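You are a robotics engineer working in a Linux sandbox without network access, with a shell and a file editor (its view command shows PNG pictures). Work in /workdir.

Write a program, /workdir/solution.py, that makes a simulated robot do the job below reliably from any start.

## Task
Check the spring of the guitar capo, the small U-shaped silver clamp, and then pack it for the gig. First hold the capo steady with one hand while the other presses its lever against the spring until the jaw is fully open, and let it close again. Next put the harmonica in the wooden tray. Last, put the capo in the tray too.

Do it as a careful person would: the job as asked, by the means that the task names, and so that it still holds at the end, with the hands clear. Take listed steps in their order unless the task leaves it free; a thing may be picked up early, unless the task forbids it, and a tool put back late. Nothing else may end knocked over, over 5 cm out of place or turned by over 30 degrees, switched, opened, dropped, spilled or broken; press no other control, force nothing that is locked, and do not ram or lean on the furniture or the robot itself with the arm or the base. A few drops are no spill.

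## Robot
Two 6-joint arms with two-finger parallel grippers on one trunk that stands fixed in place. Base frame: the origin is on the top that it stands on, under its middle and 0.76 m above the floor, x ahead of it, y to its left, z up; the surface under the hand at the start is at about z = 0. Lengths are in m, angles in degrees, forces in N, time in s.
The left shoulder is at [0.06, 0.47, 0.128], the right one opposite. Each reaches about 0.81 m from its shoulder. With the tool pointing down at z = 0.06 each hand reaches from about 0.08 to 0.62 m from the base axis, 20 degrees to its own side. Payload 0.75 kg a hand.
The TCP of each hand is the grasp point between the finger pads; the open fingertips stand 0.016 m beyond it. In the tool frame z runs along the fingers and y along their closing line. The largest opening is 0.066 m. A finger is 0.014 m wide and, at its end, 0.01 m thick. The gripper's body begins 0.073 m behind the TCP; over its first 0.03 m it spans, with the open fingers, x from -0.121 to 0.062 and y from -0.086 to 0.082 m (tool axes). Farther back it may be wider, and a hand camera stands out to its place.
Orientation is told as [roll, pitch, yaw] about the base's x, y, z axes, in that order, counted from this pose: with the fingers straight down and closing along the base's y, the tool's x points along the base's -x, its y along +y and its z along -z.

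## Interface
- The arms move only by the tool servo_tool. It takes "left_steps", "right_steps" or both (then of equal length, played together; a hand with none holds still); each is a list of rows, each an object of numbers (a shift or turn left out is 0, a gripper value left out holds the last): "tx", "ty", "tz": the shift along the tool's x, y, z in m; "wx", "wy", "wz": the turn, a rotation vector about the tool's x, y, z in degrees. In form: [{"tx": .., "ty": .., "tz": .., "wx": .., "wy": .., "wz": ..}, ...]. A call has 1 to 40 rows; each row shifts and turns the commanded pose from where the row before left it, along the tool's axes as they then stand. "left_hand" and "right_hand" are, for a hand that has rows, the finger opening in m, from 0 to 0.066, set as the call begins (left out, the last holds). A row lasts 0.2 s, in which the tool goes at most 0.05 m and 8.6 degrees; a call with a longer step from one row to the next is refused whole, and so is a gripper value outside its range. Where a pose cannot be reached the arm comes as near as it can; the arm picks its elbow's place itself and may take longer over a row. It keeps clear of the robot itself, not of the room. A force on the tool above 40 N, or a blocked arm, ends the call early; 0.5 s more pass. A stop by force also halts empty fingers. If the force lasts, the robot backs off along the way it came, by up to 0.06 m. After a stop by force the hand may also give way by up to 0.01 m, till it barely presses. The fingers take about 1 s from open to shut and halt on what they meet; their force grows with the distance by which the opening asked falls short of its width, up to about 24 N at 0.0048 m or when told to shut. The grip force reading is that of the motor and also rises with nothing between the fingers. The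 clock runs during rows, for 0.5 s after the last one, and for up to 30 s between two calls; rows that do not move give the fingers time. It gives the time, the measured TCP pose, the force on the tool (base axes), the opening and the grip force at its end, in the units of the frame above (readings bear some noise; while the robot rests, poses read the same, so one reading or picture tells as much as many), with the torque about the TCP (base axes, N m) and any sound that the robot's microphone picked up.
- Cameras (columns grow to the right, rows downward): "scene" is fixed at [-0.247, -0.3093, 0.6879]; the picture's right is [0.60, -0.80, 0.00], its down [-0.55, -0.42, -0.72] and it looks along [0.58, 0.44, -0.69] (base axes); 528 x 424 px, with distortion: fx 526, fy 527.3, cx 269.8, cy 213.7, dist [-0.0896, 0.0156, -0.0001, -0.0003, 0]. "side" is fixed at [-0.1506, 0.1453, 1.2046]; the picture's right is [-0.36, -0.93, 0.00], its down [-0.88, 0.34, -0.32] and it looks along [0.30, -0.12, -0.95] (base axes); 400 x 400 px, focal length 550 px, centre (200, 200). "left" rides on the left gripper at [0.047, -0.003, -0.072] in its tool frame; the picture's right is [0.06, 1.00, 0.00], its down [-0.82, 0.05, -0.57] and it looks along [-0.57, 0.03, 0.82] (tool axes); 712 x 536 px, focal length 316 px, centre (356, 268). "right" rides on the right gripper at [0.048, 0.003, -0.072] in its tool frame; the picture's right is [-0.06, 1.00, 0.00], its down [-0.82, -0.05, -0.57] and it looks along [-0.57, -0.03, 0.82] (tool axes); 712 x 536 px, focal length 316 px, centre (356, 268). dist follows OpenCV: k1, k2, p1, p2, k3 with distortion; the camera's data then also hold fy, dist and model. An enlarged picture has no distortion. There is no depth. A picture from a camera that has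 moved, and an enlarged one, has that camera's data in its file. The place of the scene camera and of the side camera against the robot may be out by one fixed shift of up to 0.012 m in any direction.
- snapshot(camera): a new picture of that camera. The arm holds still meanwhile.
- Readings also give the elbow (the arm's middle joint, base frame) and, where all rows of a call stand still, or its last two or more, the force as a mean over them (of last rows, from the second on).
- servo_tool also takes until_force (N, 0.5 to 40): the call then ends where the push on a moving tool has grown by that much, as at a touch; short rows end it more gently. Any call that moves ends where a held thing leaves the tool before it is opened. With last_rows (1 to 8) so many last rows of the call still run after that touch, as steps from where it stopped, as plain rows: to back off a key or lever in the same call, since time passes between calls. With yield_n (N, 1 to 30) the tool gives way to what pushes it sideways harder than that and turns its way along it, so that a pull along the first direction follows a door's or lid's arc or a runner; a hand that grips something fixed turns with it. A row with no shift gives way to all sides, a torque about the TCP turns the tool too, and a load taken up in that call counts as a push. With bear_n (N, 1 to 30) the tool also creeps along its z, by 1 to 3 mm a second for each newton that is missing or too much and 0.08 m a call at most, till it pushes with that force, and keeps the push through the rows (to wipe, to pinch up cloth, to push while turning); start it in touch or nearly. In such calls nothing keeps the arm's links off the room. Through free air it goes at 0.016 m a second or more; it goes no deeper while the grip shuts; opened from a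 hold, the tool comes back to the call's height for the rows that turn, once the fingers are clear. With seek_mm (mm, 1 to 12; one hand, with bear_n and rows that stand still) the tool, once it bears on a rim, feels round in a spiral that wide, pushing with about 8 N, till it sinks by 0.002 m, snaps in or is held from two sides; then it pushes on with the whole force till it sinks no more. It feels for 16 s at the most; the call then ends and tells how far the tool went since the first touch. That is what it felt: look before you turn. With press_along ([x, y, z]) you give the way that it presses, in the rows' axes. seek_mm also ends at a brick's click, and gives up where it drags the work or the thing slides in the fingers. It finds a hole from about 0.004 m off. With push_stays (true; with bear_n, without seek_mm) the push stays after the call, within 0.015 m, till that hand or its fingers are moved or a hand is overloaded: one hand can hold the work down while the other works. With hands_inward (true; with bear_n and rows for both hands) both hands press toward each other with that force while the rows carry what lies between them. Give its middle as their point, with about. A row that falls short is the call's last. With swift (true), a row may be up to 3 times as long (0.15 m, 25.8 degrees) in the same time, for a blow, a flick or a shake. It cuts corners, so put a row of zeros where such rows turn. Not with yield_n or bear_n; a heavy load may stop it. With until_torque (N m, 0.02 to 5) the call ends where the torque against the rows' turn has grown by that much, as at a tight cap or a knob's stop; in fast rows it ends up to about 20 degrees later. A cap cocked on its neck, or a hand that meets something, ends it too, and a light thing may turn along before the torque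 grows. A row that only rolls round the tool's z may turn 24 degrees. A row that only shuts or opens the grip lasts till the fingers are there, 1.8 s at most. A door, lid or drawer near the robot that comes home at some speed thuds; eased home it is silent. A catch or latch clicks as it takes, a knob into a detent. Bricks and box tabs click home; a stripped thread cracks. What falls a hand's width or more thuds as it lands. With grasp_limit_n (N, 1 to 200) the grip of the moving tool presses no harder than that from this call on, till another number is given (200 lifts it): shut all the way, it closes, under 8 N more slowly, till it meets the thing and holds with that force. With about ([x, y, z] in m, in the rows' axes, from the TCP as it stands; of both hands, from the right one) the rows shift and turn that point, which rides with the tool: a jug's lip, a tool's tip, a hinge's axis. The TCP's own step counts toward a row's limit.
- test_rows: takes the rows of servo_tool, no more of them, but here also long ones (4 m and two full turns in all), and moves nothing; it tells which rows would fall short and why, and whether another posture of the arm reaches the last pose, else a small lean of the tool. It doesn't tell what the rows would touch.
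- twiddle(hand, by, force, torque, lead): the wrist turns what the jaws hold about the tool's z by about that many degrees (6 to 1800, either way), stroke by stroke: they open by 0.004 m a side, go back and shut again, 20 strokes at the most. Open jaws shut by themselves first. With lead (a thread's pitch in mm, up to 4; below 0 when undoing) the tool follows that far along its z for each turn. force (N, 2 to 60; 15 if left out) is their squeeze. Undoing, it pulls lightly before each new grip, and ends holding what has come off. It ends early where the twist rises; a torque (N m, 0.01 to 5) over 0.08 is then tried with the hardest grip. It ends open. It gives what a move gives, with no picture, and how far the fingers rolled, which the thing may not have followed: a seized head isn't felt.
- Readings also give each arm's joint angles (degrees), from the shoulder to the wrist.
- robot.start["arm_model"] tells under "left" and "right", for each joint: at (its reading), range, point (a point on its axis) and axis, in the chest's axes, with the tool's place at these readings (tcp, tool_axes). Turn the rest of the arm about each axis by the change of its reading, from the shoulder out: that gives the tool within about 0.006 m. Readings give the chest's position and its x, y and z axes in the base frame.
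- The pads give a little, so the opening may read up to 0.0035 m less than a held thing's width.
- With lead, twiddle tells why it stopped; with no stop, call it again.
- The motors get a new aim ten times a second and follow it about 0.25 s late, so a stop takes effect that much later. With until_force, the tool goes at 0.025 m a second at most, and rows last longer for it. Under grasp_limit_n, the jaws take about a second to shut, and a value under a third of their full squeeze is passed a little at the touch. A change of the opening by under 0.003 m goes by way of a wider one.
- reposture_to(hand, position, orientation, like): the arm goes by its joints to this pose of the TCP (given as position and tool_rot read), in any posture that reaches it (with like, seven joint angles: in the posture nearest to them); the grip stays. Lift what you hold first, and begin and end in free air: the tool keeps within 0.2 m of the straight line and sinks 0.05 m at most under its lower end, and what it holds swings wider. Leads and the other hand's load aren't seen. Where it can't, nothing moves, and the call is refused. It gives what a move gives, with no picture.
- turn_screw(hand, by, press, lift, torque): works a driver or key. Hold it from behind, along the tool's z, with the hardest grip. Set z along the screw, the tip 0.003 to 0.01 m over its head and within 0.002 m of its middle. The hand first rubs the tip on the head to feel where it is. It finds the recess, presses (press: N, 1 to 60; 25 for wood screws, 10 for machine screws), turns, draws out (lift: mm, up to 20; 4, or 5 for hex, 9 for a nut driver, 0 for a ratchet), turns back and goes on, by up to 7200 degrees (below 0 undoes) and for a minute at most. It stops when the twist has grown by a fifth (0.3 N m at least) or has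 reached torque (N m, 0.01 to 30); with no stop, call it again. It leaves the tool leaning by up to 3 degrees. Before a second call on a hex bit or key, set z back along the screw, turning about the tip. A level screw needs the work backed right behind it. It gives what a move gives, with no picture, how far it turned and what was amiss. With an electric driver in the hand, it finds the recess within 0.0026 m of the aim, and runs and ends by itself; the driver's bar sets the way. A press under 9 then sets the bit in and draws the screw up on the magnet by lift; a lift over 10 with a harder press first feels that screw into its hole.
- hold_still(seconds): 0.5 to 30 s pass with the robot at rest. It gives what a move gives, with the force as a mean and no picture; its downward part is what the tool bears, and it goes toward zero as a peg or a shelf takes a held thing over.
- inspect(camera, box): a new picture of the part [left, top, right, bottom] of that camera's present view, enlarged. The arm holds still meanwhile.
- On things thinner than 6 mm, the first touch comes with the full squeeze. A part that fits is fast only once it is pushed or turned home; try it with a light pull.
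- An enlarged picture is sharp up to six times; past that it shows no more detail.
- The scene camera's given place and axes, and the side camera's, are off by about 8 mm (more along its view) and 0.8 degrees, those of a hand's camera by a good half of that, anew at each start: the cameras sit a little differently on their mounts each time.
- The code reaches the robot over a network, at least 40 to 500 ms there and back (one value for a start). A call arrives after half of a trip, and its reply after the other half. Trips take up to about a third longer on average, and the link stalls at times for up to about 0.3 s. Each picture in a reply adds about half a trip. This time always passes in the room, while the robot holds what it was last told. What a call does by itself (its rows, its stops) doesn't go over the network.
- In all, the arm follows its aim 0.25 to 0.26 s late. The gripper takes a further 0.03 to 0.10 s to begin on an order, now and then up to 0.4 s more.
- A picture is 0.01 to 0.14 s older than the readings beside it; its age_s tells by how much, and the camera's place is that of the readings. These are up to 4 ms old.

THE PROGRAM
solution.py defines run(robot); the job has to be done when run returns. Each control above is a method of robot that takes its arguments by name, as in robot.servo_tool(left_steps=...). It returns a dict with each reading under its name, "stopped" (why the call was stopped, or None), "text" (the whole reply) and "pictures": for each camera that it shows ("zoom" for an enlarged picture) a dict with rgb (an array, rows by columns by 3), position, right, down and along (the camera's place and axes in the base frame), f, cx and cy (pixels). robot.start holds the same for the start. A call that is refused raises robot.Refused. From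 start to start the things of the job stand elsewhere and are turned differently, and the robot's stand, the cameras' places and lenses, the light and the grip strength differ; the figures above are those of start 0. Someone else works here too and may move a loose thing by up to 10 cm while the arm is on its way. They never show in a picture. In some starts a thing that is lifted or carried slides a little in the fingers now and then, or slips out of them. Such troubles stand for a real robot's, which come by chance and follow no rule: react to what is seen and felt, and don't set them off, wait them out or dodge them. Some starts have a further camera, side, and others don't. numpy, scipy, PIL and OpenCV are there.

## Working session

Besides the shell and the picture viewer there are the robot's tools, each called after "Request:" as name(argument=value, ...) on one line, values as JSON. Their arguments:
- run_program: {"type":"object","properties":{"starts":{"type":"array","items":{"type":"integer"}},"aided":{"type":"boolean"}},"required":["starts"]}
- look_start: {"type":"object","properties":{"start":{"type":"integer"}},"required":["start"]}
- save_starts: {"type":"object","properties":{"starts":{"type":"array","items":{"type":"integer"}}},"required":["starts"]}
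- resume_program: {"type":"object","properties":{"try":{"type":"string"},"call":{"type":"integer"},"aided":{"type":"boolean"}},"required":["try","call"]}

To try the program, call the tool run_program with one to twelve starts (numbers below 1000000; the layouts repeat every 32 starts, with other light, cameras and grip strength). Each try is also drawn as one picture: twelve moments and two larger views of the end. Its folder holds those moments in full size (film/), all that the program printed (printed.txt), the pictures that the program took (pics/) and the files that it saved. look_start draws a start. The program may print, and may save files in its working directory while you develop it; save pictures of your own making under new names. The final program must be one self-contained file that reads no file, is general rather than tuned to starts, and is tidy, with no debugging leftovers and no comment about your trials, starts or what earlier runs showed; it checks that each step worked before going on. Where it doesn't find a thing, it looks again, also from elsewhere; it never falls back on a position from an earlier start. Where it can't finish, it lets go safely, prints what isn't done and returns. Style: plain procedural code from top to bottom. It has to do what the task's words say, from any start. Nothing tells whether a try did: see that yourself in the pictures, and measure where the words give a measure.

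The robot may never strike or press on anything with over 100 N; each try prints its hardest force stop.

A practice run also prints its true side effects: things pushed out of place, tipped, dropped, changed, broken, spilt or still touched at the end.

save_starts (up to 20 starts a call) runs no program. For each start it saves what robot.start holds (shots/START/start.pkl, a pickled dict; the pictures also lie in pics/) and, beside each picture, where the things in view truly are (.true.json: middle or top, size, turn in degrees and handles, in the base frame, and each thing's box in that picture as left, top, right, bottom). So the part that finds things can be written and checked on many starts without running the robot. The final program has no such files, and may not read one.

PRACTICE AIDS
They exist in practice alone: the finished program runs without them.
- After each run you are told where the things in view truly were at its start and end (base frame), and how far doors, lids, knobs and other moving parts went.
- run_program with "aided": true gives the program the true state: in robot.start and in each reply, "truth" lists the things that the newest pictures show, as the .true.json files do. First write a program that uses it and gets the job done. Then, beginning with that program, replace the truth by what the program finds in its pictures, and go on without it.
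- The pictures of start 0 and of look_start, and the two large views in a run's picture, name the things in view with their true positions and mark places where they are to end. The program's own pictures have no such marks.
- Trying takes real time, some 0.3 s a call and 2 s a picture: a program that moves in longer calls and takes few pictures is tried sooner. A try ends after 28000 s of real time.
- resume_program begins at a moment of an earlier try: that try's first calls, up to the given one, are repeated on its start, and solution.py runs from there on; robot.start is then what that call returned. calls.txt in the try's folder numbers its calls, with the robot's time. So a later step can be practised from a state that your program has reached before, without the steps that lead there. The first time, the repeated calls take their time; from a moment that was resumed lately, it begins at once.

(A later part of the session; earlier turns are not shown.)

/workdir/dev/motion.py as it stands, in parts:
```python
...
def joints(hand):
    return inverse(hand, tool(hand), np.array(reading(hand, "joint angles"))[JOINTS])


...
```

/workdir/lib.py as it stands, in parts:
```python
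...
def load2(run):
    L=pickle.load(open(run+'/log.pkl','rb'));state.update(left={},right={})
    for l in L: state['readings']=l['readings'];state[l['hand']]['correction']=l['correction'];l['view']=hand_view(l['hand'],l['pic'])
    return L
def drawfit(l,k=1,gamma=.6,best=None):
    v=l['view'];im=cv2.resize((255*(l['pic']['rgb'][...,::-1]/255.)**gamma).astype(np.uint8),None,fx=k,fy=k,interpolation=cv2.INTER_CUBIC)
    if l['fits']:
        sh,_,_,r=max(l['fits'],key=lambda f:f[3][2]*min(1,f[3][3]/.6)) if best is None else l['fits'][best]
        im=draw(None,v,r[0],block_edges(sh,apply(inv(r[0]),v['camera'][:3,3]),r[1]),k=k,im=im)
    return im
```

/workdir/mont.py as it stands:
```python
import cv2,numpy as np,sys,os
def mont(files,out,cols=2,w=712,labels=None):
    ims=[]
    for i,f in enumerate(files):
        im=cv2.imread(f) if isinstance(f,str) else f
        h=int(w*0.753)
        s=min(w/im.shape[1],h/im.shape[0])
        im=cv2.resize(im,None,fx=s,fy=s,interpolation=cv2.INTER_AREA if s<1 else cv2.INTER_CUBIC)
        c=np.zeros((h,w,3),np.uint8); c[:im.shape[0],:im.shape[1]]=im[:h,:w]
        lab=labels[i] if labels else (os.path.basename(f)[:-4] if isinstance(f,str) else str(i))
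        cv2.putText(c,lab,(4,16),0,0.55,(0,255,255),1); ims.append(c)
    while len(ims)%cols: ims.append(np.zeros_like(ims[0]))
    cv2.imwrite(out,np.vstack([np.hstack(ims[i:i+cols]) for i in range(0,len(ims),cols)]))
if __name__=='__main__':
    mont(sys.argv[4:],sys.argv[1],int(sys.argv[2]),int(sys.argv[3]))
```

Request:
run_program(starts=[0], aided=true)

```text
start 0: the program crashed; ended at 18 s after 4 calls; force stops 0; side effects: none; picture: runs/011_start0/film.png
truly, at the start (base frame, m): guitar capo middle [0.336, -0.143, 0.006], turned -36.0 degrees; capo jaw middle [0.328, -0.154, 0.006], turned to -0.0 degrees (shut 0.0, open 25.0); harmonica middle [0.209, 0.177, 0.011], turned 50.0 degrees; wooden tray top [0.17, 0.03, 0.006], turned 0.0 degrees; patch lead middle [0.258, -0.225, 0.011]; aa battery middle [0.3, 0.0, 0.007], turned 0.0 degrees; patch lead plug middle [0.199, -0.181, 0.018], turned -90.0 degrees; drive gain knob middle [0.166, -0.148, 0.043], turned to 135.0 degrees (shut 0.0, open 270.0); drive tone knob middle [0.166, -0.182, 0.043], turned to 135.0 degrees (shut 0.0, open 270.0); patch lead plug middle [0.199, -0.269, 0.018], turned -90.0 degrees; wooden tray middle [0.17, 0.03, 0.023], turned 0.0 degrees; echo time knob middle [0.166, -0.268, 0.043], turned to 135.0 degrees (shut 0.0, open 270.0); echo mix knob middle [0.166, -0.302, 0.043], turned to 135.0 degrees (shut 0.0, open 270.0); drive pedal middle [0.13, -0.165, 0.018], turned -90.0 degrees; drive pedal footswitch middle [0.094, -0.165, 0.046], slid to -0.0 (shut 0.0, open 0.002); echo pedal middle [0.13, -0.285, 0.018], turned -90.0 degrees
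truly, at the end (base frame, m): guitar capo middle [0.336, -0.143, 0.006], turned -36.0 degrees; capo jaw middle [0.328, -0.154, 0.006], turned to -0.0 degrees (shut 0.0, open 25.0); harmonica middle [0.209, 0.177, 0.011], turned 50.0 degrees; wooden tray top [0.17, 0.03, 0.006], turned 0.0 degrees; patch lead middle [0.258, -0.225, 0.011]; aa battery middle [0.3, 0.0, 0.007], turned 0.0 degrees; patch lead plug middle [0.199, -0.181, 0.018], turned -90.0 degrees; drive gain knob middle [0.166, -0.148, 0.043], turned to 135.0 degrees (shut 0.0, open 270.0); drive tone knob middle [0.166, -0.182, 0.043], turned to 135.0 degrees (shut 0.0, open 270.0); patch lead plug middle [0.199, -0.269, 0.018], turned -90.0 degrees; drive pedal middle [0.13, -0.165, 0.018], turned -90.0 degrees; echo time knob middle [0.166, -0.268, 0.043], turned to 135.0 degrees (shut 0.0, open 270.0); wooden tray middle [0.17, 0.03, 0.023], turned 0.0 degrees; drive pedal footswitch middle [0.094, -0.165, 0.046], slid to -0.0 (shut 0.0, open 0.002); echo mix knob middle [0.166, -0.302, 0.043], turned to 135.0 degrees (shut 0.0, open 270.0); echo pedal middle [0.13, -0.285, 0.018], turned -90.0 degrees
truly, parts that move: capo jaw turns from 0 (shut) to 25 (open) degrees: -0 at the start, -0 to -0 on the way, -0 at the end; drive gain knob turns from 0 (shut) to 270 (open) degrees: 135 at the start, 135 to 135 on the way, 135 at the end; drive tone knob turns from 0 (shut) to 270 (open) degrees: 135 at the start, 135 to 135 on the way, 135 at the end; echo time knob turns from 0 (shut) to 270 (open) degrees: 135 at the start, 135 to 135 on the way, 135 at the end; echo mix knob turns from 0 (shut) to 270 (open) degrees: 135 at the start, 135 to 135 on the way, 135 at the end; drive pedal footswitch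 slides from 0 (shut) to 2 (open) mm: -0 at the start, -0 to -0 on the way, -0 at the end
Traceback (most recent call last):
  File "solution.py", line 479, in run
    else: state['truth'] = truth0; go(robot)
                                   ~~^^^^^^^
  File "solution.py", line 496, in go
    settle('right', shifted(pose @ grip, [0, 0, height]), 0.002 if height > 0.03 else 0.001, opening=0.02 if height < 0.03 else 0.05)
                            ~~~~~^~~~~~
ValueError: matmul: Input operand 0 does not have enough dimensions (has 0, gufunc core with signature (n?,k),(k,m?)->(n?,m?) requires 1)
```

```bash
cd /workdir; tail -n 36 runs/011_start0/log.txt | cut -c1-150; python3 - <<'E'
from lib import *
L=load2('runs/011_start0')
sc=sorted(glob.glob('runs/011_start0/pics/*scene.png'))
mont([drawfit(L[i]) for i in (3,5,8,9)]+[sc[1]]+[drawfit(L[i]) for i in (6,12,13)]+[sc[2]],'pics/m.png',3,620)
D=np.loadtxt('runs/011_start0/joints.txt');D=D[D[:,2]==1]
for j in range(6):
    a=np.polyfit(np.radians(D[:,9+j]),D[:,15+j],1);print(j,a,np.corrcoef(D[:,9+j],D[:,15+j])[0,1])
E
```

```text
   4.5   move right [ 290. -130.  230.] err [0.2 0.  0.6] 0.3 F [11.6, 14.4, 4.8] open 0.0661 
   4.5    fit 0 capo [ 337.7 -146.7    4.5] [ -0.5   0.9 -35.7] jaw -0.0 match 0.97 seen 1.00
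   4.5    fit 0 capo [ 338.  -146.9    8. ] [ -1.9  -0.1 144.1] jaw 0.0 match 0.79 seen 1.00
   4.5    fit 0 capo [301.1 -24.6  11.9] [  0.2   2.4 177.5] jaw 0.0 match 0.55 seen 1.00
   4.5    fit 0 capo [ 337.8 -146.7    4.1] [ -0.6   0.3 -35.9] jaw 0.0 match 0.97 seen 1.00
  18.0   move right [ 325.3 -119.6  110.6] err [ 0.3 -0.1 -0.6] 0.4 F [-2.4, -0.6, 3.2] open 0.0502 
  18.0    fit 1 capo [ 338.2 -143.5   -1.3] [ -1.1   0.4 -36.1] jaw -0.0 match 0.74 seen 1.00
  18.0    fit 1 capo [ 338.8 -143.5   -1.8] [  2.1   0.4 144.4] jaw -0.0 match 0.59 seen 1.00
  18.0    fit 1 capo [ 338.4 -143.4   -1.3] [ -1.2  -0.1 -35.9] jaw -0.0 match 0.74 seen 1.00
  18.0    fit 1 capo [ 283.4 -213.2   -3. ] [  0.9   0.4 -81.3] jaw -0.0 match 0.23 seen 1.00Traceback (most recent call last):
  File "<stdin>", line 4, in <module>
IndexError: list index out of range
```

View /workdir/pics/m.png

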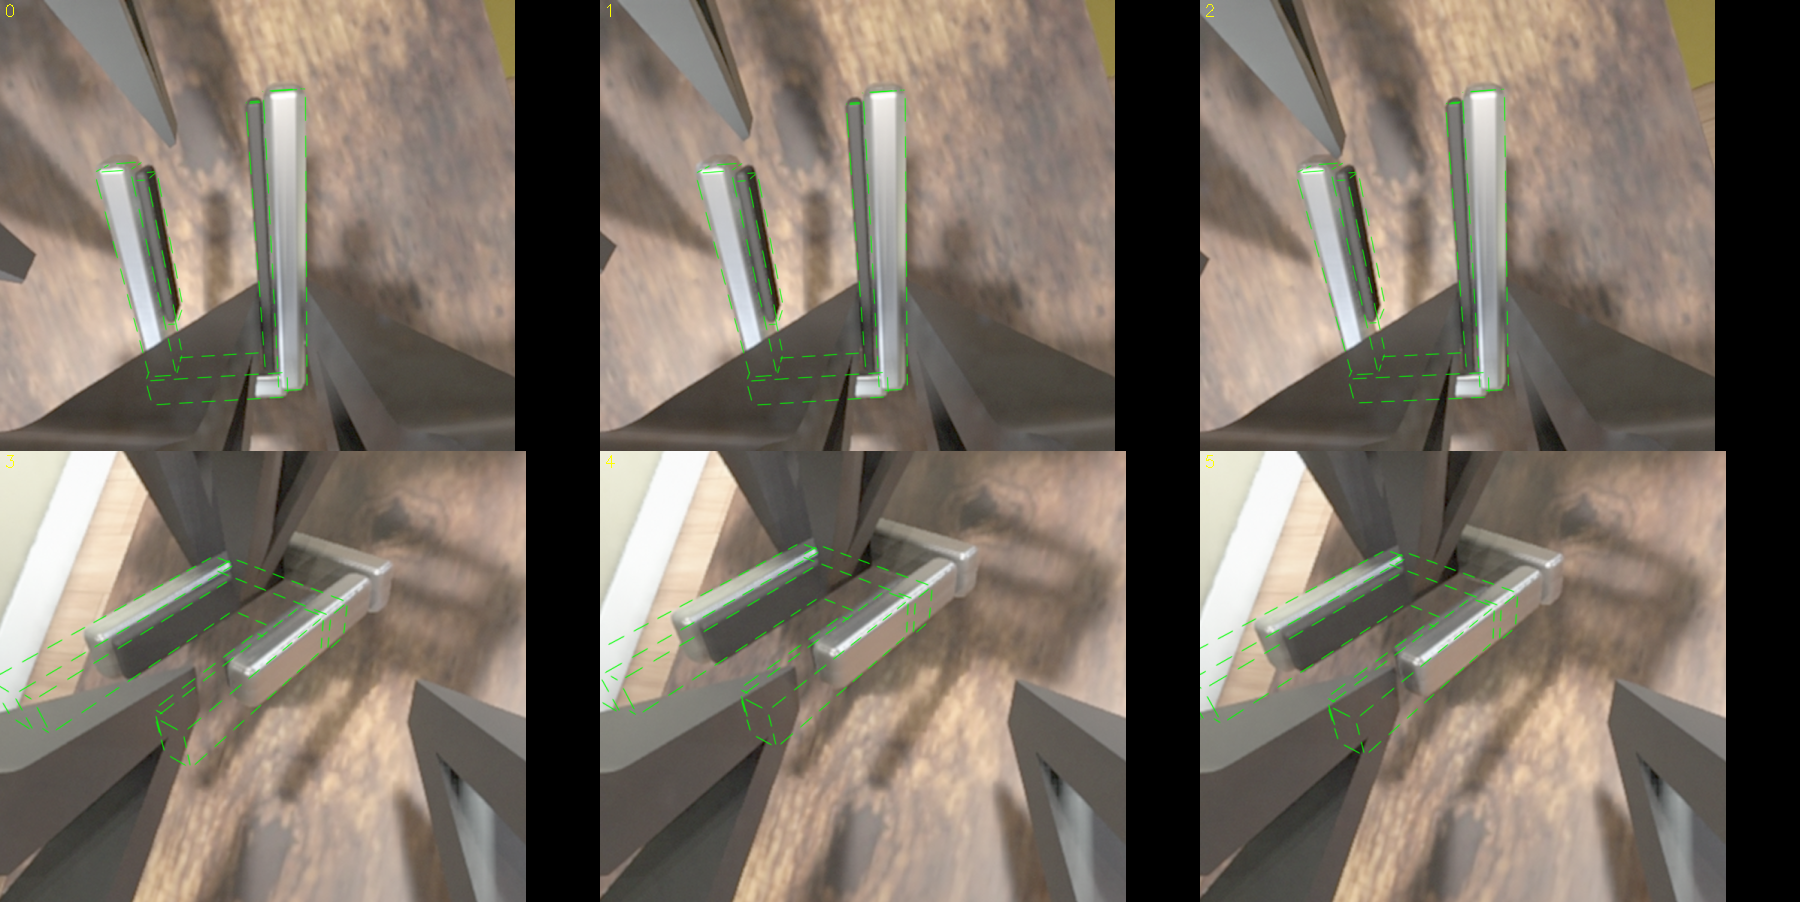

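```bash
cd /workdir && ls && cat dev/motion.py
```

```text
E.pkl
corners.pkl
dev
lib.py
mont.py
pics
runs
shots
solution.py
start0
summ.py
t1.py
t2.py
t3.py
t4.py
t5.py
t6.py
t7.py
t8.py
t9.py
tru.py
import cv2
import numpy as np
from scipy.ndimage import gaussian_filter1d, minimum_filter1d
from scipy.spatial.transform import Rotation

# ---------------------------------------------------------------- frames

TOOL_DOWN = np.diag([-1.0, 1.0, -1.0])


def frame(place=(0, 0, 0), turn=(0, 0, 0)):
    """A 4 x 4 pose from a place and [roll, pitch, yaw] in degrees."""
    pose = np.eye(4)
    pose[:3, :3] = Rotation.from_euler("xyz", turn, degrees=True).as_matrix()
    pose[:3, 3] = place
    return pose


def tool_frame(place, turn):
    """A tool pose; with no turn the fingers point straight down."""
    pose = frame(place, turn)
    pose[:3, :3] = pose[:3, :3] @ TOOL_DOWN
    return pose


def twist(vector):
    """The pose change for a shift (m) and a rotation vector (rad)."""
    pose = np.eye(4)
    pose[:3, :3] = cv2.Rodrigues(np.array(vector[3:6], float))[0]
    pose[:3, 3] = vector[:3]
    return pose


def untwist(pose):
    return np.r_[pose[:3, 3], Rotation.from_matrix(pose[:3, :3]).as_rotvec()]


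def apply(pose, points):
    return np.asarray(points, float) @ pose[:3, :3].T + pose[:3, 3]


def shifted(pose, shift):
    return frame(shift) @ pose


def heading(pose):
    return np.degrees(np.arctan2(pose[1, 0], pose[0, 0]))


inv = np.linalg.inv

# ---------------------------------------------------------------- arms

JOINTS = [0, 1, 3, 4, 5, 6]
# How far (degrees) a joint's command must lead it to overcome friction, either way.
LEAD_UP = np.array([0.12, 0.65, 0.30, 0.08, 0.08, 0.08])
LEAD_DOWN = np.array([-0.14, -1.35, -0.30, -0.08, -0.18, -0.08])

state = {}


def set_up(robot):
    state.clear()
    state.update(robot=robot, readings=robot.start)
    chest = np.array(robot.start["chest position"])
    for hand in ("left", "right"):
        model = robot.start["arm_model"][hand]
        axes = np.array(model["axis"])[JOINTS]
        home = frame(chest + model["tcp"])
        home[:3, :3] = Rotation.from_matrix(np.transpose(model["tool_axes"])).as_matrix()
        state[hand] = dict(
            at=np.array(model["at"])[JOINTS], range=np.array(model["range"])[JOINTS],
            points=np.array(model["point"])[JOINTS] + chest, home=home,
            axes=axes / np.linalg.norm(axes, axis=1, keepdims=True))
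        state[hand]["command"] = joints(hand)


def reading(hand, name):
    return state["readings"][hand + "_" + name]


def tool(hand):
    return tool_frame(reading(hand, "position"), reading(hand, "tool_rot"))


def forward(hand, angles):
    """The tool pose and the Jacobian at these joint angles."""
    arm, pose, axes, points = state[hand], np.eye(4), [], []
    for axis, point, turn in zip(arm["axes"], arm["points"], np.radians(angles - arm["at"])):
        axes.append(pose[:3, :3] @ axis)
        points.append(apply(pose, point))
        link = twist(np.r_[0, 0, 0, axis * turn])
        link[:3, 3] = point - link[:3, :3] @ point
        pose = pose @ link
    pose = pose @ arm["home"]
    return pose, np.c_[np.cross(axes, pose[:3, 3] - np.array(points)), axes].T


def inverse(hand, goal, angles):
    """The joint angles near the given ones that bring the tool nearest to the goal."""
    angles = np.array(angles, float)
    for _ in range(40):
        pose, jacobian = forward(hand, angles)
        error = np.r_[goal[:3, 3] - pose[:3, 3], untwist(goal @ inv(pose))[3:]]
        if np.abs(error).max() < 3e-5:
            break
        step = np.degrees(np.linalg.solve(jacobian.T @ jacobian + 1e-5 * np.eye(6), jacobian.T @ error))
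        angles += step * min(1.0, 15 / np.abs(step).max())
    return angles


def joints(hand):
    return inverse(hand, tool(hand), np.array(reading(hand, "joint angles"))[JOINTS])


def posture(hand, goal):
    """The joint angles for a goal, with the wrist's roll taken within its own range."""
    seeds = [np.r_[joints(hand)[:5], roll] for roll in range(-165, 180, 30)]
    seed = max(seeds, key=lambda angles: np.sum(forward(hand, angles)[0][:3, :3] * goal[:3, :3]))
    angles = inverse(hand, goal, seed)
    angles[5] = (angles[5] + 180) % 360 - 180
    return angles


def reachable(hand, goal, margin=4):
    angles, limits = posture(hand, goal), state[hand]["range"]
    miss = np.linalg.norm(forward(hand, angles)[0][:3, 3] - goal[:3, 3])
    return miss < 0.001 and np.all((angles > limits[:, 0] + margin) & (angles < limits[:, 1] - margin))


def send(paths, opening=None):
    """Play joint commands, for one hand or both, as tool rows; False if the robot stopped on the way."""
    steps = {}
    for hand, commands in paths.items():
        poses = [forward(hand, angles)[0] for angles in [state[hand]["command"]] + commands]
        steps[hand] = np.array([untwist(inv(a) @ b) for a, b in zip(poses, poses[1:])]) * np.repeat([1, 180 / np.pi], 3)
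    lengths = [np.linalg.norm(rows.reshape(-1, 2, 3), axis=2) / [0.045, 8] for rows in steps.values()]
    parts = np.max(lengths, axis=(0, 2)).astype(int) + 1
    for first in range(0, parts.sum(), 40):
        order = {}
        for hand, rows in steps.items():
            rows = np.repeat(rows / parts[:, None], parts, axis=0)[first:first + 40].tolist()
            order[hand + "_steps"] = [dict(zip(("tx", "ty", "tz", "wx", "wy", "wz"), row)) for row in rows]
            if opening is not None:
                order[hand + "_hand"] = float(opening)
        state["readings"] = state["robot"].servo_tool(**order)
        if state["readings"]["stopped"]:
            break
    for hand, commands in paths.items():
        state[hand]["command"] = joints(hand) if state["readings"]["stopped"] else commands[-1]
    return not state["readings"]["stopped"]


def move(hand, goal, stride=0.025, opening=None, free=True):
    """Move the TCP in a straight line, each joint's command leading it by its friction."""
    arm, begin = state[hand], tool(hand)
    first, last = joints(hand), posture(hand, goal)
    span = max(np.linalg.norm(goal[:3, 3] - begin[:3, 3]) / stride, np.abs(last - first).max() / 6,
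               np.degrees(np.linalg.norm(untwist(inv(begin) @ goal)[3:])) / 6)
    count = int(1.3 * span) + 2
    angles, lead, commands = first, arm["command"] - first, []
    low, high = np.minimum(lead, LEAD_DOWN), np.maximum(lead, LEAD_UP)
    for part in np.arange(1, count + 1) / count:
        part = part - 0.3 * np.sin(2 * np.pi * part) / (2 * np.pi)
        pose = forward(hand, first + part * (last - first))[0]
        pose[:3, 3] = begin[:3, 3] + part * (goal[:3, 3] - begin[:3, 3])
        ahead = inverse(hand, pose, angles)
        lead = np.clip(lead + 15 * (ahead - angles), low, high)
        angles = ahead
        commands.append(angles + lead)
    arrived = send({hand: commands + commands[-1:] * 2}, opening)
    if arrived and free:
        now = joints(hand)
        lead = np.where(np.abs(now - first) > 0.5, lead, arm["command"] - now)
        arm["command"] = now + np.clip(lead, LEAD_DOWN, LEAD_UP)
    return arrived


def miss(hand, goal):
    return np.linalg.norm(tool(hand)[:3, 3] - goal[:3, 3])


def settle(hand, goal, within=0.001, stride=0.025, opening=None):
    """Move to a goal in free air, and correct until the readings show the tool there."""
    for _ in range(5):
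        if not move(hand, goal, stride, opening):
            return False
        if miss(hand, goal) < within:
            break
    return True


def set_fingers(hand, opening):
    send({hand: [state[hand]["command"]] * 7}, opening)
    return reading(hand, "opening")
```

```bash
cd /workdir && cat dev/vision.py dev/models.py dev/find.py
```

```text
# ---------------------------------------------------------------- pictures

GREY = np.array([1.0, -0.7, -0.3])  # on log RGB: low on metal, rubber and plastic, high on the table


def view_of(picture, correction=np.eye(4)):
    """A picture as log colours, with its camera's pose and a mask of the pixels to trust."""
    camera = frame(picture["position"])
    camera[:3, :3] = Rotation.from_matrix(np.c_[picture["right"], picture["down"], picture["along"]]).as_matrix()
    colours = np.log(cv2.GaussianBlur(picture["rgb"].astype(np.float32), (0, 0), 0.7) + 6)
    return dict(camera=camera @ correction, f=picture["f"], centre=np.array([picture["cx"], picture["cy"]]) - 0.5,
                colours=colours, clear=np.ones(colours.shape[:2], np.float32))


def project(view, points):
    local = apply(inv(view["camera"]), points)
    return view["centre"] + view["f"] * local[..., :2] / np.maximum(local[..., 2:], 0.004)


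def sample(image, pixels):
    flat = np.clip(pixels, -1e4, 1e4).reshape(len(pixels), -1, 2).astype(np.float32)
    values = cv2.remap(image, flat, None, cv2.INTER_LINEAR)
    return values.reshape(pixels.shape[:-1] + image.shape[2:])


def split(begin, end, outward, weight, length):
    """Cut an edge into pieces: rows of middle, half extent, outward direction and weights."""
    count = max(1, int(round(np.linalg.norm(end - begin) / length)))
    return [np.r_[begin + (end - begin) * (i + 0.5) / count, (end - begin) / count / 2, outward, weight]
            for i in range(count)]


def evidence(view, pose, pieces, tint, blur, reach):
    """How much each piece of edge looks like one, at offsets (pixels) across its predicted place."""
    middle = project(view, apply(pose, pieces[:, :3]))
    half = project(view, apply(pose, pieces[:, :3] + pieces[:, 3:6])) - middle
    across = half[:, ::-1] * [1, -1] / (np.linalg.norm(half, axis=1, keepdims=True) + 1e-9)
    outward = project(view, apply(pose, pieces[:, :3] + 0.001 * pieces[:, 6:9])) - middle
    across *= np.where(np.sum(across * outward, axis=1, keepdims=True) < 0, -1, 1)
    offsets = np.arange(-reach, reach + 0.25, 0.5)
    pixels = (middle[:, None, None] + offsets[:, None, None] * across[:, None, None]
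              + np.linspace(-0.85, 0.85, 7)[:, None] * half[:, None, None])
    profile = sample(view["colours"], pixels).mean(axis=2)
    clear = minimum_filter1d(sample(view["clear"], pixels).min(axis=2), int(4 * blur) + 3, axis=1) > 0.99
    step = gaussian_filter1d(profile, 2 * blur, axis=1, order=1, mode="nearest") * 2 * np.hypot(blur, 1) * 2.5
    colour, light = step @ tint / 0.06, step.mean(axis=2) / 0.25
    strength = pieces[:, 9:10] * np.log1p(np.maximum(colour, 0) ** 2) + pieces[:, 10:11] * np.log1p(light ** 2)
    return strength, clear, middle, across


def fit(view, edges, pose, spread, tint, blurs, bend=0.0):
    """Fit a model's edges to a picture, from coarse to fine.

    edges(eye, bend) lists the pieces seen from a point. spread is how far the model may be from the
    given pose (shift, rotation, own joint), and blurs the scales (m) to work at. Gives the pose, the
    joint's angle, the share of visible edges that match, and the share of edges that are visible."""
    random = np.random.default_rng(0)
    spread, change = np.array(spread, float), np.zeros(7)
    for stage, blur in enumerate(blurs):
        here, angle = pose @ twist(change), bend + change[6]
        eye = apply(inv(here), view["camera"][:3, 3])
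        pieces = edges(eye, angle)
        blur = max(0.6, blur * view["f"] / np.linalg.norm(eye - pieces[:, :3].mean(axis=0)))
        reach = int(6 * blur + 4)
        strength, clear, middle, across = evidence(view, here, pieces, tint, blur, reach)
        if not clear[:, 2 * reach].any():
            return here, angle, 0.0, 0.0
        table = np.where(clear, strength, 0.6 * strength[:, 2 * reach][clear[:, 2 * reach]].mean())
        table[~clear[:, 2 * reach]] = 0
        table[:, [0, -1]] = 0
        points = [apply(pose @ twist(change + 1e-4 * np.eye(7)[k]), pieces[:, :3]) for k in range(6)]
        points.append(apply(here, pieces[:, :3] + 1e-4 * pieces[:, 11:14] if pieces.shape[1] > 11 else pieces[:, :3]))
        slope = np.sum((project(view, np.array(points)) - middle) * across, axis=2) / 1e-4
        seen = slope[:, clear[:, 2 * reach]]
        scatter = inv(seen @ seen.T / seen.shape[1] / (1.2 * blur) ** 2 + np.diag(spread ** -2))
        mean = np.zeros(7)
        for _ in range(7):
            trials = mean + random.standard_normal((1000, 7)) @ np.linalg.cholesky(scatter).T
            index = np.clip(np.rint(2 * (trials @ slope + reach)).astype(int), 0, 4 * reach)
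            scores = table[np.arange(len(table)), index].sum(axis=1) - (((change + trials) / spread) ** 2).sum(axis=1)
            best = trials[np.argsort(-scores)[:60]]
            scatter = 0.75 * (best - mean).T @ (best - mean) / len(best) + 0.25 * scatter
            mean = best.mean(axis=0)
        change += mean
    here, angle = pose @ twist(change), bend + change[6]
    pieces = edges(apply(inv(here), view["camera"][:3, 3]), angle)
    strength, clear, _, _ = evidence(view, here, pieces, tint, blur, reach)
    weight, clear = pieces[:, 9:11].sum(axis=1), clear[:, 2 * reach]
    near = strength[:, 2 * reach - 2:2 * reach + 3].max(axis=1)
    match = np.minimum(near, weight) @ clear / max(weight @ clear, 1e-9)
    return here, angle, match, weight @ clear / weight.sum()

# ---------------------------------------------------------------- shapes

TIP = np.array([0.0036, 0.0, 0.0165])  # the middle of a fingertip's edge, in tool axes, with the hand shut


def finger_corners(opening, side):
    """A wedge-shaped finger: back, pad's near side, tip's two corners, pad's far side."""
    corners = [[0.0111, 0.014, -0.03], [0.0111, 0.0028, -0.03], [0.0051, 0, 0], [-0.0051, 0, 0], [-0.0222, 0.0046, -0.05]]
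    return TIP + (np.array(corners) + [0, opening / 2, 0]) * [1, side, 1]


def finger_edges(opening):
    pieces = []
    for side in (-1, 1):
        back, pad, near, far, root = finger_corners(opening, side)
        pieces += split(back, near, [0, side, 0], [0.6, 0.4], 0.005) + split(pad, near, [0, side, 0], [0.3, 0.4], 0.005)
        pieces += split(near, far, [0, 0, 1], [1.5, 1.5], 0.0033) + split(far, root, [-1, 0, 0], [1, 1], 0.006)
    return np.array(pieces)


def block(x, y, z, moves=False):
    """A box from its spans in mm; moves tells whether it turns with the capo's jaw."""
    return np.array([x, y, z]).T / 1000, moves


PIVOT = np.array([0.027, -0.0156, 0.0])
CAPO = dict(name="capo", top=0.0115, piece=0.006, turns=360, tint=GREY, match=0.76, blocks=[
    block((-32.5, 30.7), (12.3, 19.3), (1.7, 10.3)), block((-31, 25), (9.3, 12.3), (2.2, 9.8)),
    block((25.2, 32.8), (-19.8, 14.5), (1.7, 10.3)),
    block((-22, 24), (-18.6, -12.1), (1.7, 10.3), True), block((-20, 10.5), (-12.1, -9.6), (2.2, 9.8), True)])
HARMONICA = dict(name="harmonica", top=0.014, piece=0.009, turns=180, tint=GREY, match=0.72, blocks=[
    block((-50.5, 50.5), (-13, 13), (6, 16))])
TRAY = dict(name="tray", top=0.045, piece=0.018, turns=180, tint=np.array([0.3, -0.9, 0.4]), match=0.58, blocks=[
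    block((-100, 100), (-65, -55), (0, 45)), block((-100, 100), (55, 65), (0, 45)),
    block((-100, -90), (-55, 55), (0, 45)), block((90, 100), (-55, 55), (0, 45)),
    block((-91, 91), (-56, 56), (1, 6))])


def jaw_frame(angle):
    return frame(PIVOT) @ twist([0, 0, 0, 0, 0, angle]) @ frame(-PIVOT)


def block_edges(shape, eye, angle):
    """The pieces of a shape's edges that show from a point; those against the background count most."""
    places = [jaw_frame(angle) if moves else np.eye(4) for _, moves in shape["blocks"]]
    rows = []
    for (span, moves), place in zip(shape["blocks"], places):
        facing = np.array([[-1], [1]]) * (apply(inv(place), eye) - span) > 0
        for axis, one, two in np.ndindex(3, 2, 2):
            a, b = (axis + 1) % 3, (axis + 2) % 3
            if not (facing[one, a] or facing[two, b]):
                continue
            ends, outward = span.copy(), np.zeros(3)
            ends[:, a], ends[:, b] = span[one, a], span[two, b]
            outward[a], outward[b] = 2 * one - 1, 2 * two - 1
            weight = [1.0, 0.6] if outward[2] * eye[2] >= 0 else [0.4, 0.2]
            if facing[one, a] and facing[two, b]:
                outward[2], weight = 0, [0.4, 0.4] if outward[2] else [0.0, 0.1]
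            for row in split(*apply(place, ends), place[:3, :3] @ outward, weight, shape["piece"]):
                rows.append(np.r_[row, moves * np.cross([0, 0, 1], row[:3] - PIVOT)])
    rows = np.array(rows)
    hidden = np.zeros(len(rows), bool)
    for (span, _), place in zip(shape["blocks"], places):
        origin = apply(inv(place), eye)
        rays = apply(inv(place), rows[:, :3] + 0.0003 * (rows[:, 6:9] + [0, 0, 0.5 * np.sign(eye[2])])) - origin
        passes = (span[:, None] - origin) / (rays + 1e-12)
        enter, leave = passes.min(axis=0).max(axis=1), passes.max(axis=0).min(axis=1)
        hidden |= (enter < leave) & (enter < 1)
        rows[enter < leave, 9] = 0
    return rows[~hidden]

# ---------------------------------------------------------------- finding things

LYING = [0.012, 0.012, 0.012, 0.05, 0.05, 0.15, 1e-6]  # how far a thing on the table may be from its guess


def calibrate(hand, picture):
    """Set the hand camera's place so that the fingertips lie where the picture shows them."""
    view, pieces = view_of(picture), finger_edges(reading(hand, "opening"))
    fits = []
    for shift in np.r_[np.zeros((1, 3)), np.eye(3), -np.eye(3)] * 0.006:
        fits.append(fit(view, lambda eye, angle: pieces, tool(hand) @ frame(shift), [0.005] * 3 + [0.008] * 3 + [1e-6],
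                        GREY, [0.0016, 0.0008, 0.0004, 0.0002]))
    pose, _, match, _ = max(fits, key=lambda found: found[2])
    if match > state[hand].get("calibrated", 0):
        state[hand].update(calibrated=match, correction=inv(view["camera"]) @ tool(hand) @ inv(pose) @ view["camera"])


def hand_view(hand, picture):
    """A hand camera's picture with the fingers masked out."""
    view = view_of(picture, state[hand]["correction"])
    for side in (-1, 1):
        back, _, near, far, root = finger_corners(reading(hand, "opening"), side)
        outline = [near, far, root + 0.4 * (root - far), back, back + [0.002, side * 0.1, -0.035],
                   root + [0, side * 0.1, -0.02]]
        hull = cv2.convexHull(project(view, apply(tool(hand), outline)).astype(np.int32))
        cv2.fillConvexPoly(view["clear"], hull, 0)
    view["clear"] = cv2.erode(view["clear"], np.ones((5, 5)))
    return view


def candidates(view, shape, centre, radius, count):
    """Places on the table around a point where the picture looks most like the shape seen from above."""
    cell = shape["piece"] / 4
    pieces = block_edges(shape, np.array([0, 0, 10.0]), 0)
    pieces = pieces[(pieces[:, 9] > 0.5) & (np.abs(pieces[:, 5]) < 1e-6)]
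    rim = int(np.abs(pieces[:, :2]).max() / cell) + 2
    size = int(radius / cell) + rim
    grid = np.mgrid[-size:size + 1, -size:size + 1, :1][..., 0].transpose(1, 2, 0) * cell
    found = []
    for yaw in np.arange(0, shape["turns"], 6):
        plane = frame([centre[0], centre[1], shape["top"]], [0, 0, yaw])
        pixels = project(view, apply(plane, grid))
        colours = sample(view["colours"], pixels)
        flat = np.dstack([colours @ shape["tint"] / 0.06, colours.mean(axis=2) / 0.25]).astype(np.float32)
        clear = cv2.erode(sample(view["clear"], pixels), np.ones((5, 5))) > 0.99
        strength = {}
        for axis in (0, 1):
            step = cv2.GaussianBlur(flat, (0, 0), sigmaX=(2.0, 0.8)[axis], sigmaY=(0.8, 2.0)[axis])
            step = 2.5 * np.gradient(step, axis=axis)
            for sign in (-1, 1):
                value = np.log1p(np.maximum(sign * step[..., 0], 0) ** 2) + 0.4 * np.log1p(step[..., 1] ** 2)
                strength[axis, sign] = cv2.dilate(np.minimum(value, 2.0) * clear, np.ones((2, 2)))
        score = np.zeros((2 * (size - rim) + 1,) * 2, np.float32)
        for piece in pieces:
            axis, (i, j) = int(abs(piece[7]) > abs(piece[6])), rim + np.rint(piece[:2] / cell).astype(int)
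            score += strength[axis, int(np.sign(piece[6 + axis]))][i:i + len(score), j:j + len(score)]
        peaks = np.argwhere(score == cv2.dilate(score, np.ones((9, 9))))
        for i, j in peaks[np.argsort(-score[tuple(peaks.T)])[:count]]:
            found.append((score[i, j] / len(pieces), plane @ frame(grid[i + rim, j + rim] - [0, 0, shape["top"]])))
    chosen = []
    for score, pose in sorted(found, key=lambda entry: -entry[0]):
        apart = [untwist(inv(other) @ pose) for other in chosen]
        if len(chosen) < count and all(np.linalg.norm(a[:3]) > 2 * shape["piece"] or 0.4 < abs(a[5]) for a in apart):
            chosen.append(pose)
    return chosen


def refine(view, shape, pose, spread, scales=(0.5, 0.25, 0.12, 0.06), angle=0.0):
    blurs = [scale * shape["piece"] for scale in scales]
    return fit(view, lambda eye, bend: block_edges(shape, eye, bend), pose, spread, shape["tint"], blurs, angle)


def look(hand):
    return hand_view(hand, state["robot"].snapshot(camera=hand)["pictures"][hand])


def level(view, pose):
    """Lay a fitted pose flat; a picture tells distance poorly, so meet the table's height halfway."""
    ray = pose[:3, 3] - view["camera"][:3, 3]
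    return frame(pose[:3, 3] - ray / ray[2] * np.clip(pose[2, 3] / 2, -0.008, 0.003), [0, 0, heading(pose)])


def spot(view, shape, centre, radius):
    """Where the picture shows the shape lying around a point; None if it does not."""
    fits = [refine(view, shape, pose, LYING) for pose in candidates(view, shape, centre, radius, 4)]
    pose, _, match, seen = max(fits, key=lambda found: found[2] * min(1, found[3] / 0.6))
    return level(view, pose) if match > shape["match"] and seen > 0.4 else None
```

```bash
cd /workdir && cat dev/dbg.py dev/p6.py lib.py
```

```text
import pickle, time
np.set_printoptions(precision=4, suppress=True, linewidth=220)
LOG = []
def log(*a):
    with open('log.txt', 'a') as f: print('%6.1f' % state['readings']['t'], *a, file=f)
def jaw():
    return [x.get('now') for x in state.get('truth', []) if x['name'] == 'capo jaw']
def look(hand):
    r = state['robot'].snapshot(camera=hand)
    for x in r.get('truth', []):
        state['truth'] = [x] + [y for y in state.get('truth', []) if not (y['name'] == x['name'] and ('centre' in y) == ('centre' in x))]
    LOG.append(dict(tag=str(len(LOG)), hand=hand, pic=r['pictures'][hand], fits=[], correction=state[hand]['correction'], readings={k: v for k, v in state['readings'].items() if k not in ('pictures', 'text', 'truth')}, truth=list(state.get('truth', []))))
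    view = hand_view(hand, r['pictures'][hand]); view['log'] = len(LOG) - 1
    return view
_refine = refine
def refine(view, shape, pose, spread, *a, **k):
    r = _refine(view, shape, pose, spread, *a, **k)
    if 'log' in view:
        LOG[view['log']]['fits'].append((shape, pose, spread, r))
        log('   fit', view['log'], shape['name'], np.round(r[0][:3, 3] * 1000, 1), np.round(Rotation.from_matrix(r[0][:3, :3]).as_euler('xyz', degrees=True), 1), 'jaw %.1f match %.2f seen %.2f' % (np.degrees(r[1]), r[2], r[3]))
    return r
_move = move
def move(hand, goal, *a, **k):
    ok = _move(hand, goal, *a, **k)
    log('  move', hand, np.round(goal[:3, 3] * 1000, 1), 'err', np.round((tool(hand)[:3, 3] - goal[:3, 3]) * 1000, 1), '%.1f' % np.degrees(np.linalg.norm(untwist(inv(goal) @ tool(hand))[3:])), 'F', reading(hand, 'ft_force'), 'open', reading(hand, 'opening'), '' if ok else state['readings']['stopped'])
    return ok
_run = globals().get('run')
def run(robot):
    set_up(robot); truth0 = robot.start.get('truth', [])
    try:
        if _run: _run(robot)
        else: state['truth'] = truth0; go(robot)
    finally: pickle.dump(LOG, open('log.pkl', 'wb'))
_send = send
def send(paths, *a, **k):
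    ok = _send(paths, *a, **k)
    with open('joints.txt', 'a') as f:
        for h in paths:
            q = joints(h); tau = forward(h, q)[1].T @ np.r_[reading(h, 'ft_force'), reading(h, 'ft_torque')]
            print(state['readings']['t'], int(h == 'left'), int(ok), *np.round(np.r_[q, state[h]['command'] - q, tau], 3), file=f)
    return ok

def go(robot):
    for hand in ('left', 'right'): calibrate(hand, robot.start['pictures'][hand])
    move('right', tool_frame([0.29, -0.13, 0.23], [0, 0, 0]))
    pose = spot(look('right'), CAPO, (0.38, -0.12), 0.2)
    grip = tool_frame([-0.023, 0.0143, 0.002], [0, 0, 180]) @ frame(-TIP)
    for height in (0.09, 0.04, 0.016):
        settle('right', shifted(pose @ grip, [0, 0, height]), 0.002 if height > 0.03 else 0.001, opening=0.02 if height < 0.03 else 0.05)
        pose = spot(look('right'), CAPO, pose[:2, 3], 0.1)
    move('right', pose @ grip); look('right')
    log('shut', set_fingers('right', 0), reading('right', 'finger_force'))
    held = inv(tool('right')) @ pose
    move('right', shifted(tool('right'), [0, 0, 0.05]))
    IN = [0.003] * 3 + [0.08] * 3 + [1e-6]
    held = inv(tool('right')) @ refine(look('right'), CAPO, tool('right') @ held, IN)[0]
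    log('held', untwist(grip @ held))
    for name, show, delta in (('A', tool_frame([0.42, -0.04, 0.135], [0, 75, -90]), -30), ('B', tool_frame([0.42, -0.04, 0.10], [0, -70, 90]), 40)):
        move('right', tool_frame([0.42, -0.08, 0.14], [0, 0, -90 if name == 'A' else 90]))
        move('right', show)
        capo = tool('right') @ held
        O = 0.06
        press = frame([-0.010, -0.006, 0.009], [0, 0, 15]) @ frame(turn=[0, delta, 0]) @ frame(-TIP - [0, O / 2, 0])
        move('left', tool_frame([0.38, 0.15, 0.17], [0, 0, 90 if name == 'A' else -90]), opening=O)
        for back in (0.06, 0.028):
            settle('left', capo @ press @ frame([0, 0, -back]), 0.002)
            for h in ('right', 'left'): refine(look(h), CAPO, capo, [0.003] * 3 + [0.03] * 3 + [1e-6])
        robot.snapshot(camera='scene')
        move('left', capo @ press @ frame([0, 0, -0.09]))
        move('left', tool_frame([0.38, 0.15, 0.17], [0, 0, 90 if name == 'A' else -90]))
        move('right', tool_frame([0.42, -0.08, 0.14], [0, 0, -90 if name == 'A' else 90]))
import pickle,glob,os,time
for _f in ('motion','vision','models','find'):
    if os.path.exists(f'/workdir/dev/{_f}.py'): exec(open(f'/workdir/dev/{_f}.py').read())
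np.set_printoptions(precision=4,suppress=True,linewidth=200)
from mont import mont
def draw(rgb,view,pose,pieces,col=(0,255,0),k=1,im=None,gamma=0.7):
    if im is None: im=cv2.resize((255*(rgb[...,::-1]/255.)**gamma).astype(np.uint8),None,fx=k,fy=k,interpolation=cv2.INTER_CUBIC)
    a=(project(view,apply(pose,pieces[:,:3]-0.6*pieces[:,3:6]))+.5)*k-.5;b=(project(view,apply(pose,pieces[:,:3]+0.6*pieces[:,3:6]))+.5)*k-.5
    for p,q in zip(a,b): cv2.line(im,tuple(np.int32(np.clip(p,-1e4,1e4)*16).tolist()),tuple(np.int32(np.clip(q,-1e4,1e4)*16).tolist()),col,1,cv2.LINE_AA,4)
    return im
def crop(im,c,r):
    im=cv2.copyMakeBorder(im,r,r,r,r,0);u=int(np.clip(c[0],0,im.shape[1]-2*r));v=int(np.clip(c[1],0,im.shape[0]-2*r));return im[v:v+2*r,u:u+2*r]
def tool_of(r,h): return tool_frame(r[h+'_position'],r[h+'_tool_rot'])
def load(run):
    L=pickle.load(open(run+'/log.pkl','rb'));state.update(left={},right={})
    for l in L:
        if 'correction' not in state[l['hand']]: state['readings']=l['readings'];calibrate(l['hand'],l['pic'])
    for l in L: state['readings']=l['readings'];l['view']=hand_view(l['hand'],l['pic'])
    return L
def tr(l,name):
    for x in l['truth']:
        if x['name']==name and 'centre' in x: return frame(x['centre'][:2]+[0],[0,0,x['yaw']])
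NAMES={'capo':'guitar capo','harmonica':'harmonica','tray':'wooden tray'}
def show(l,shape,pose,angle=0,r=110,k=2,col=(0,255,0)):
    v=l['view'];p=block_edges(shape,apply(inv(pose),v['camera'][:3,3]),angle)
    im=draw(l['pic']['rgb'],v,pose,p,col,k);return crop(im,project(v,pose[:3,3])*k,r*k)
def load2(run):
    L=pickle.load(open(run+'/log.pkl','rb'));state.update(left={},right={})
    for l in L: state['readings']=l['readings'];state[l['hand']]['correction']=l['correction'];l['view']=hand_view(l['hand'],l['pic'])
    return L
def drawfit(l,k=1,gamma=.6,best=None):
    v=l['view'];im=cv2.resize((255*(l['pic']['rgb'][...,::-1]/255.)**gamma).astype(np.uint8),None,fx=k,fy=k,interpolation=cv2.INTER_CUBIC)
    if l['fits']:
        sh,_,_,r=max(l['fits'],key=lambda f:f[3][2]*min(1,f[3][3]/.6)) if best is None else l['fits'][best]
        im=draw(None,v,r[0],block_edges(sh,apply(inv(r[0]),v['camera'][:3,3]),r[1]),k=k,im=im)
    return im
```

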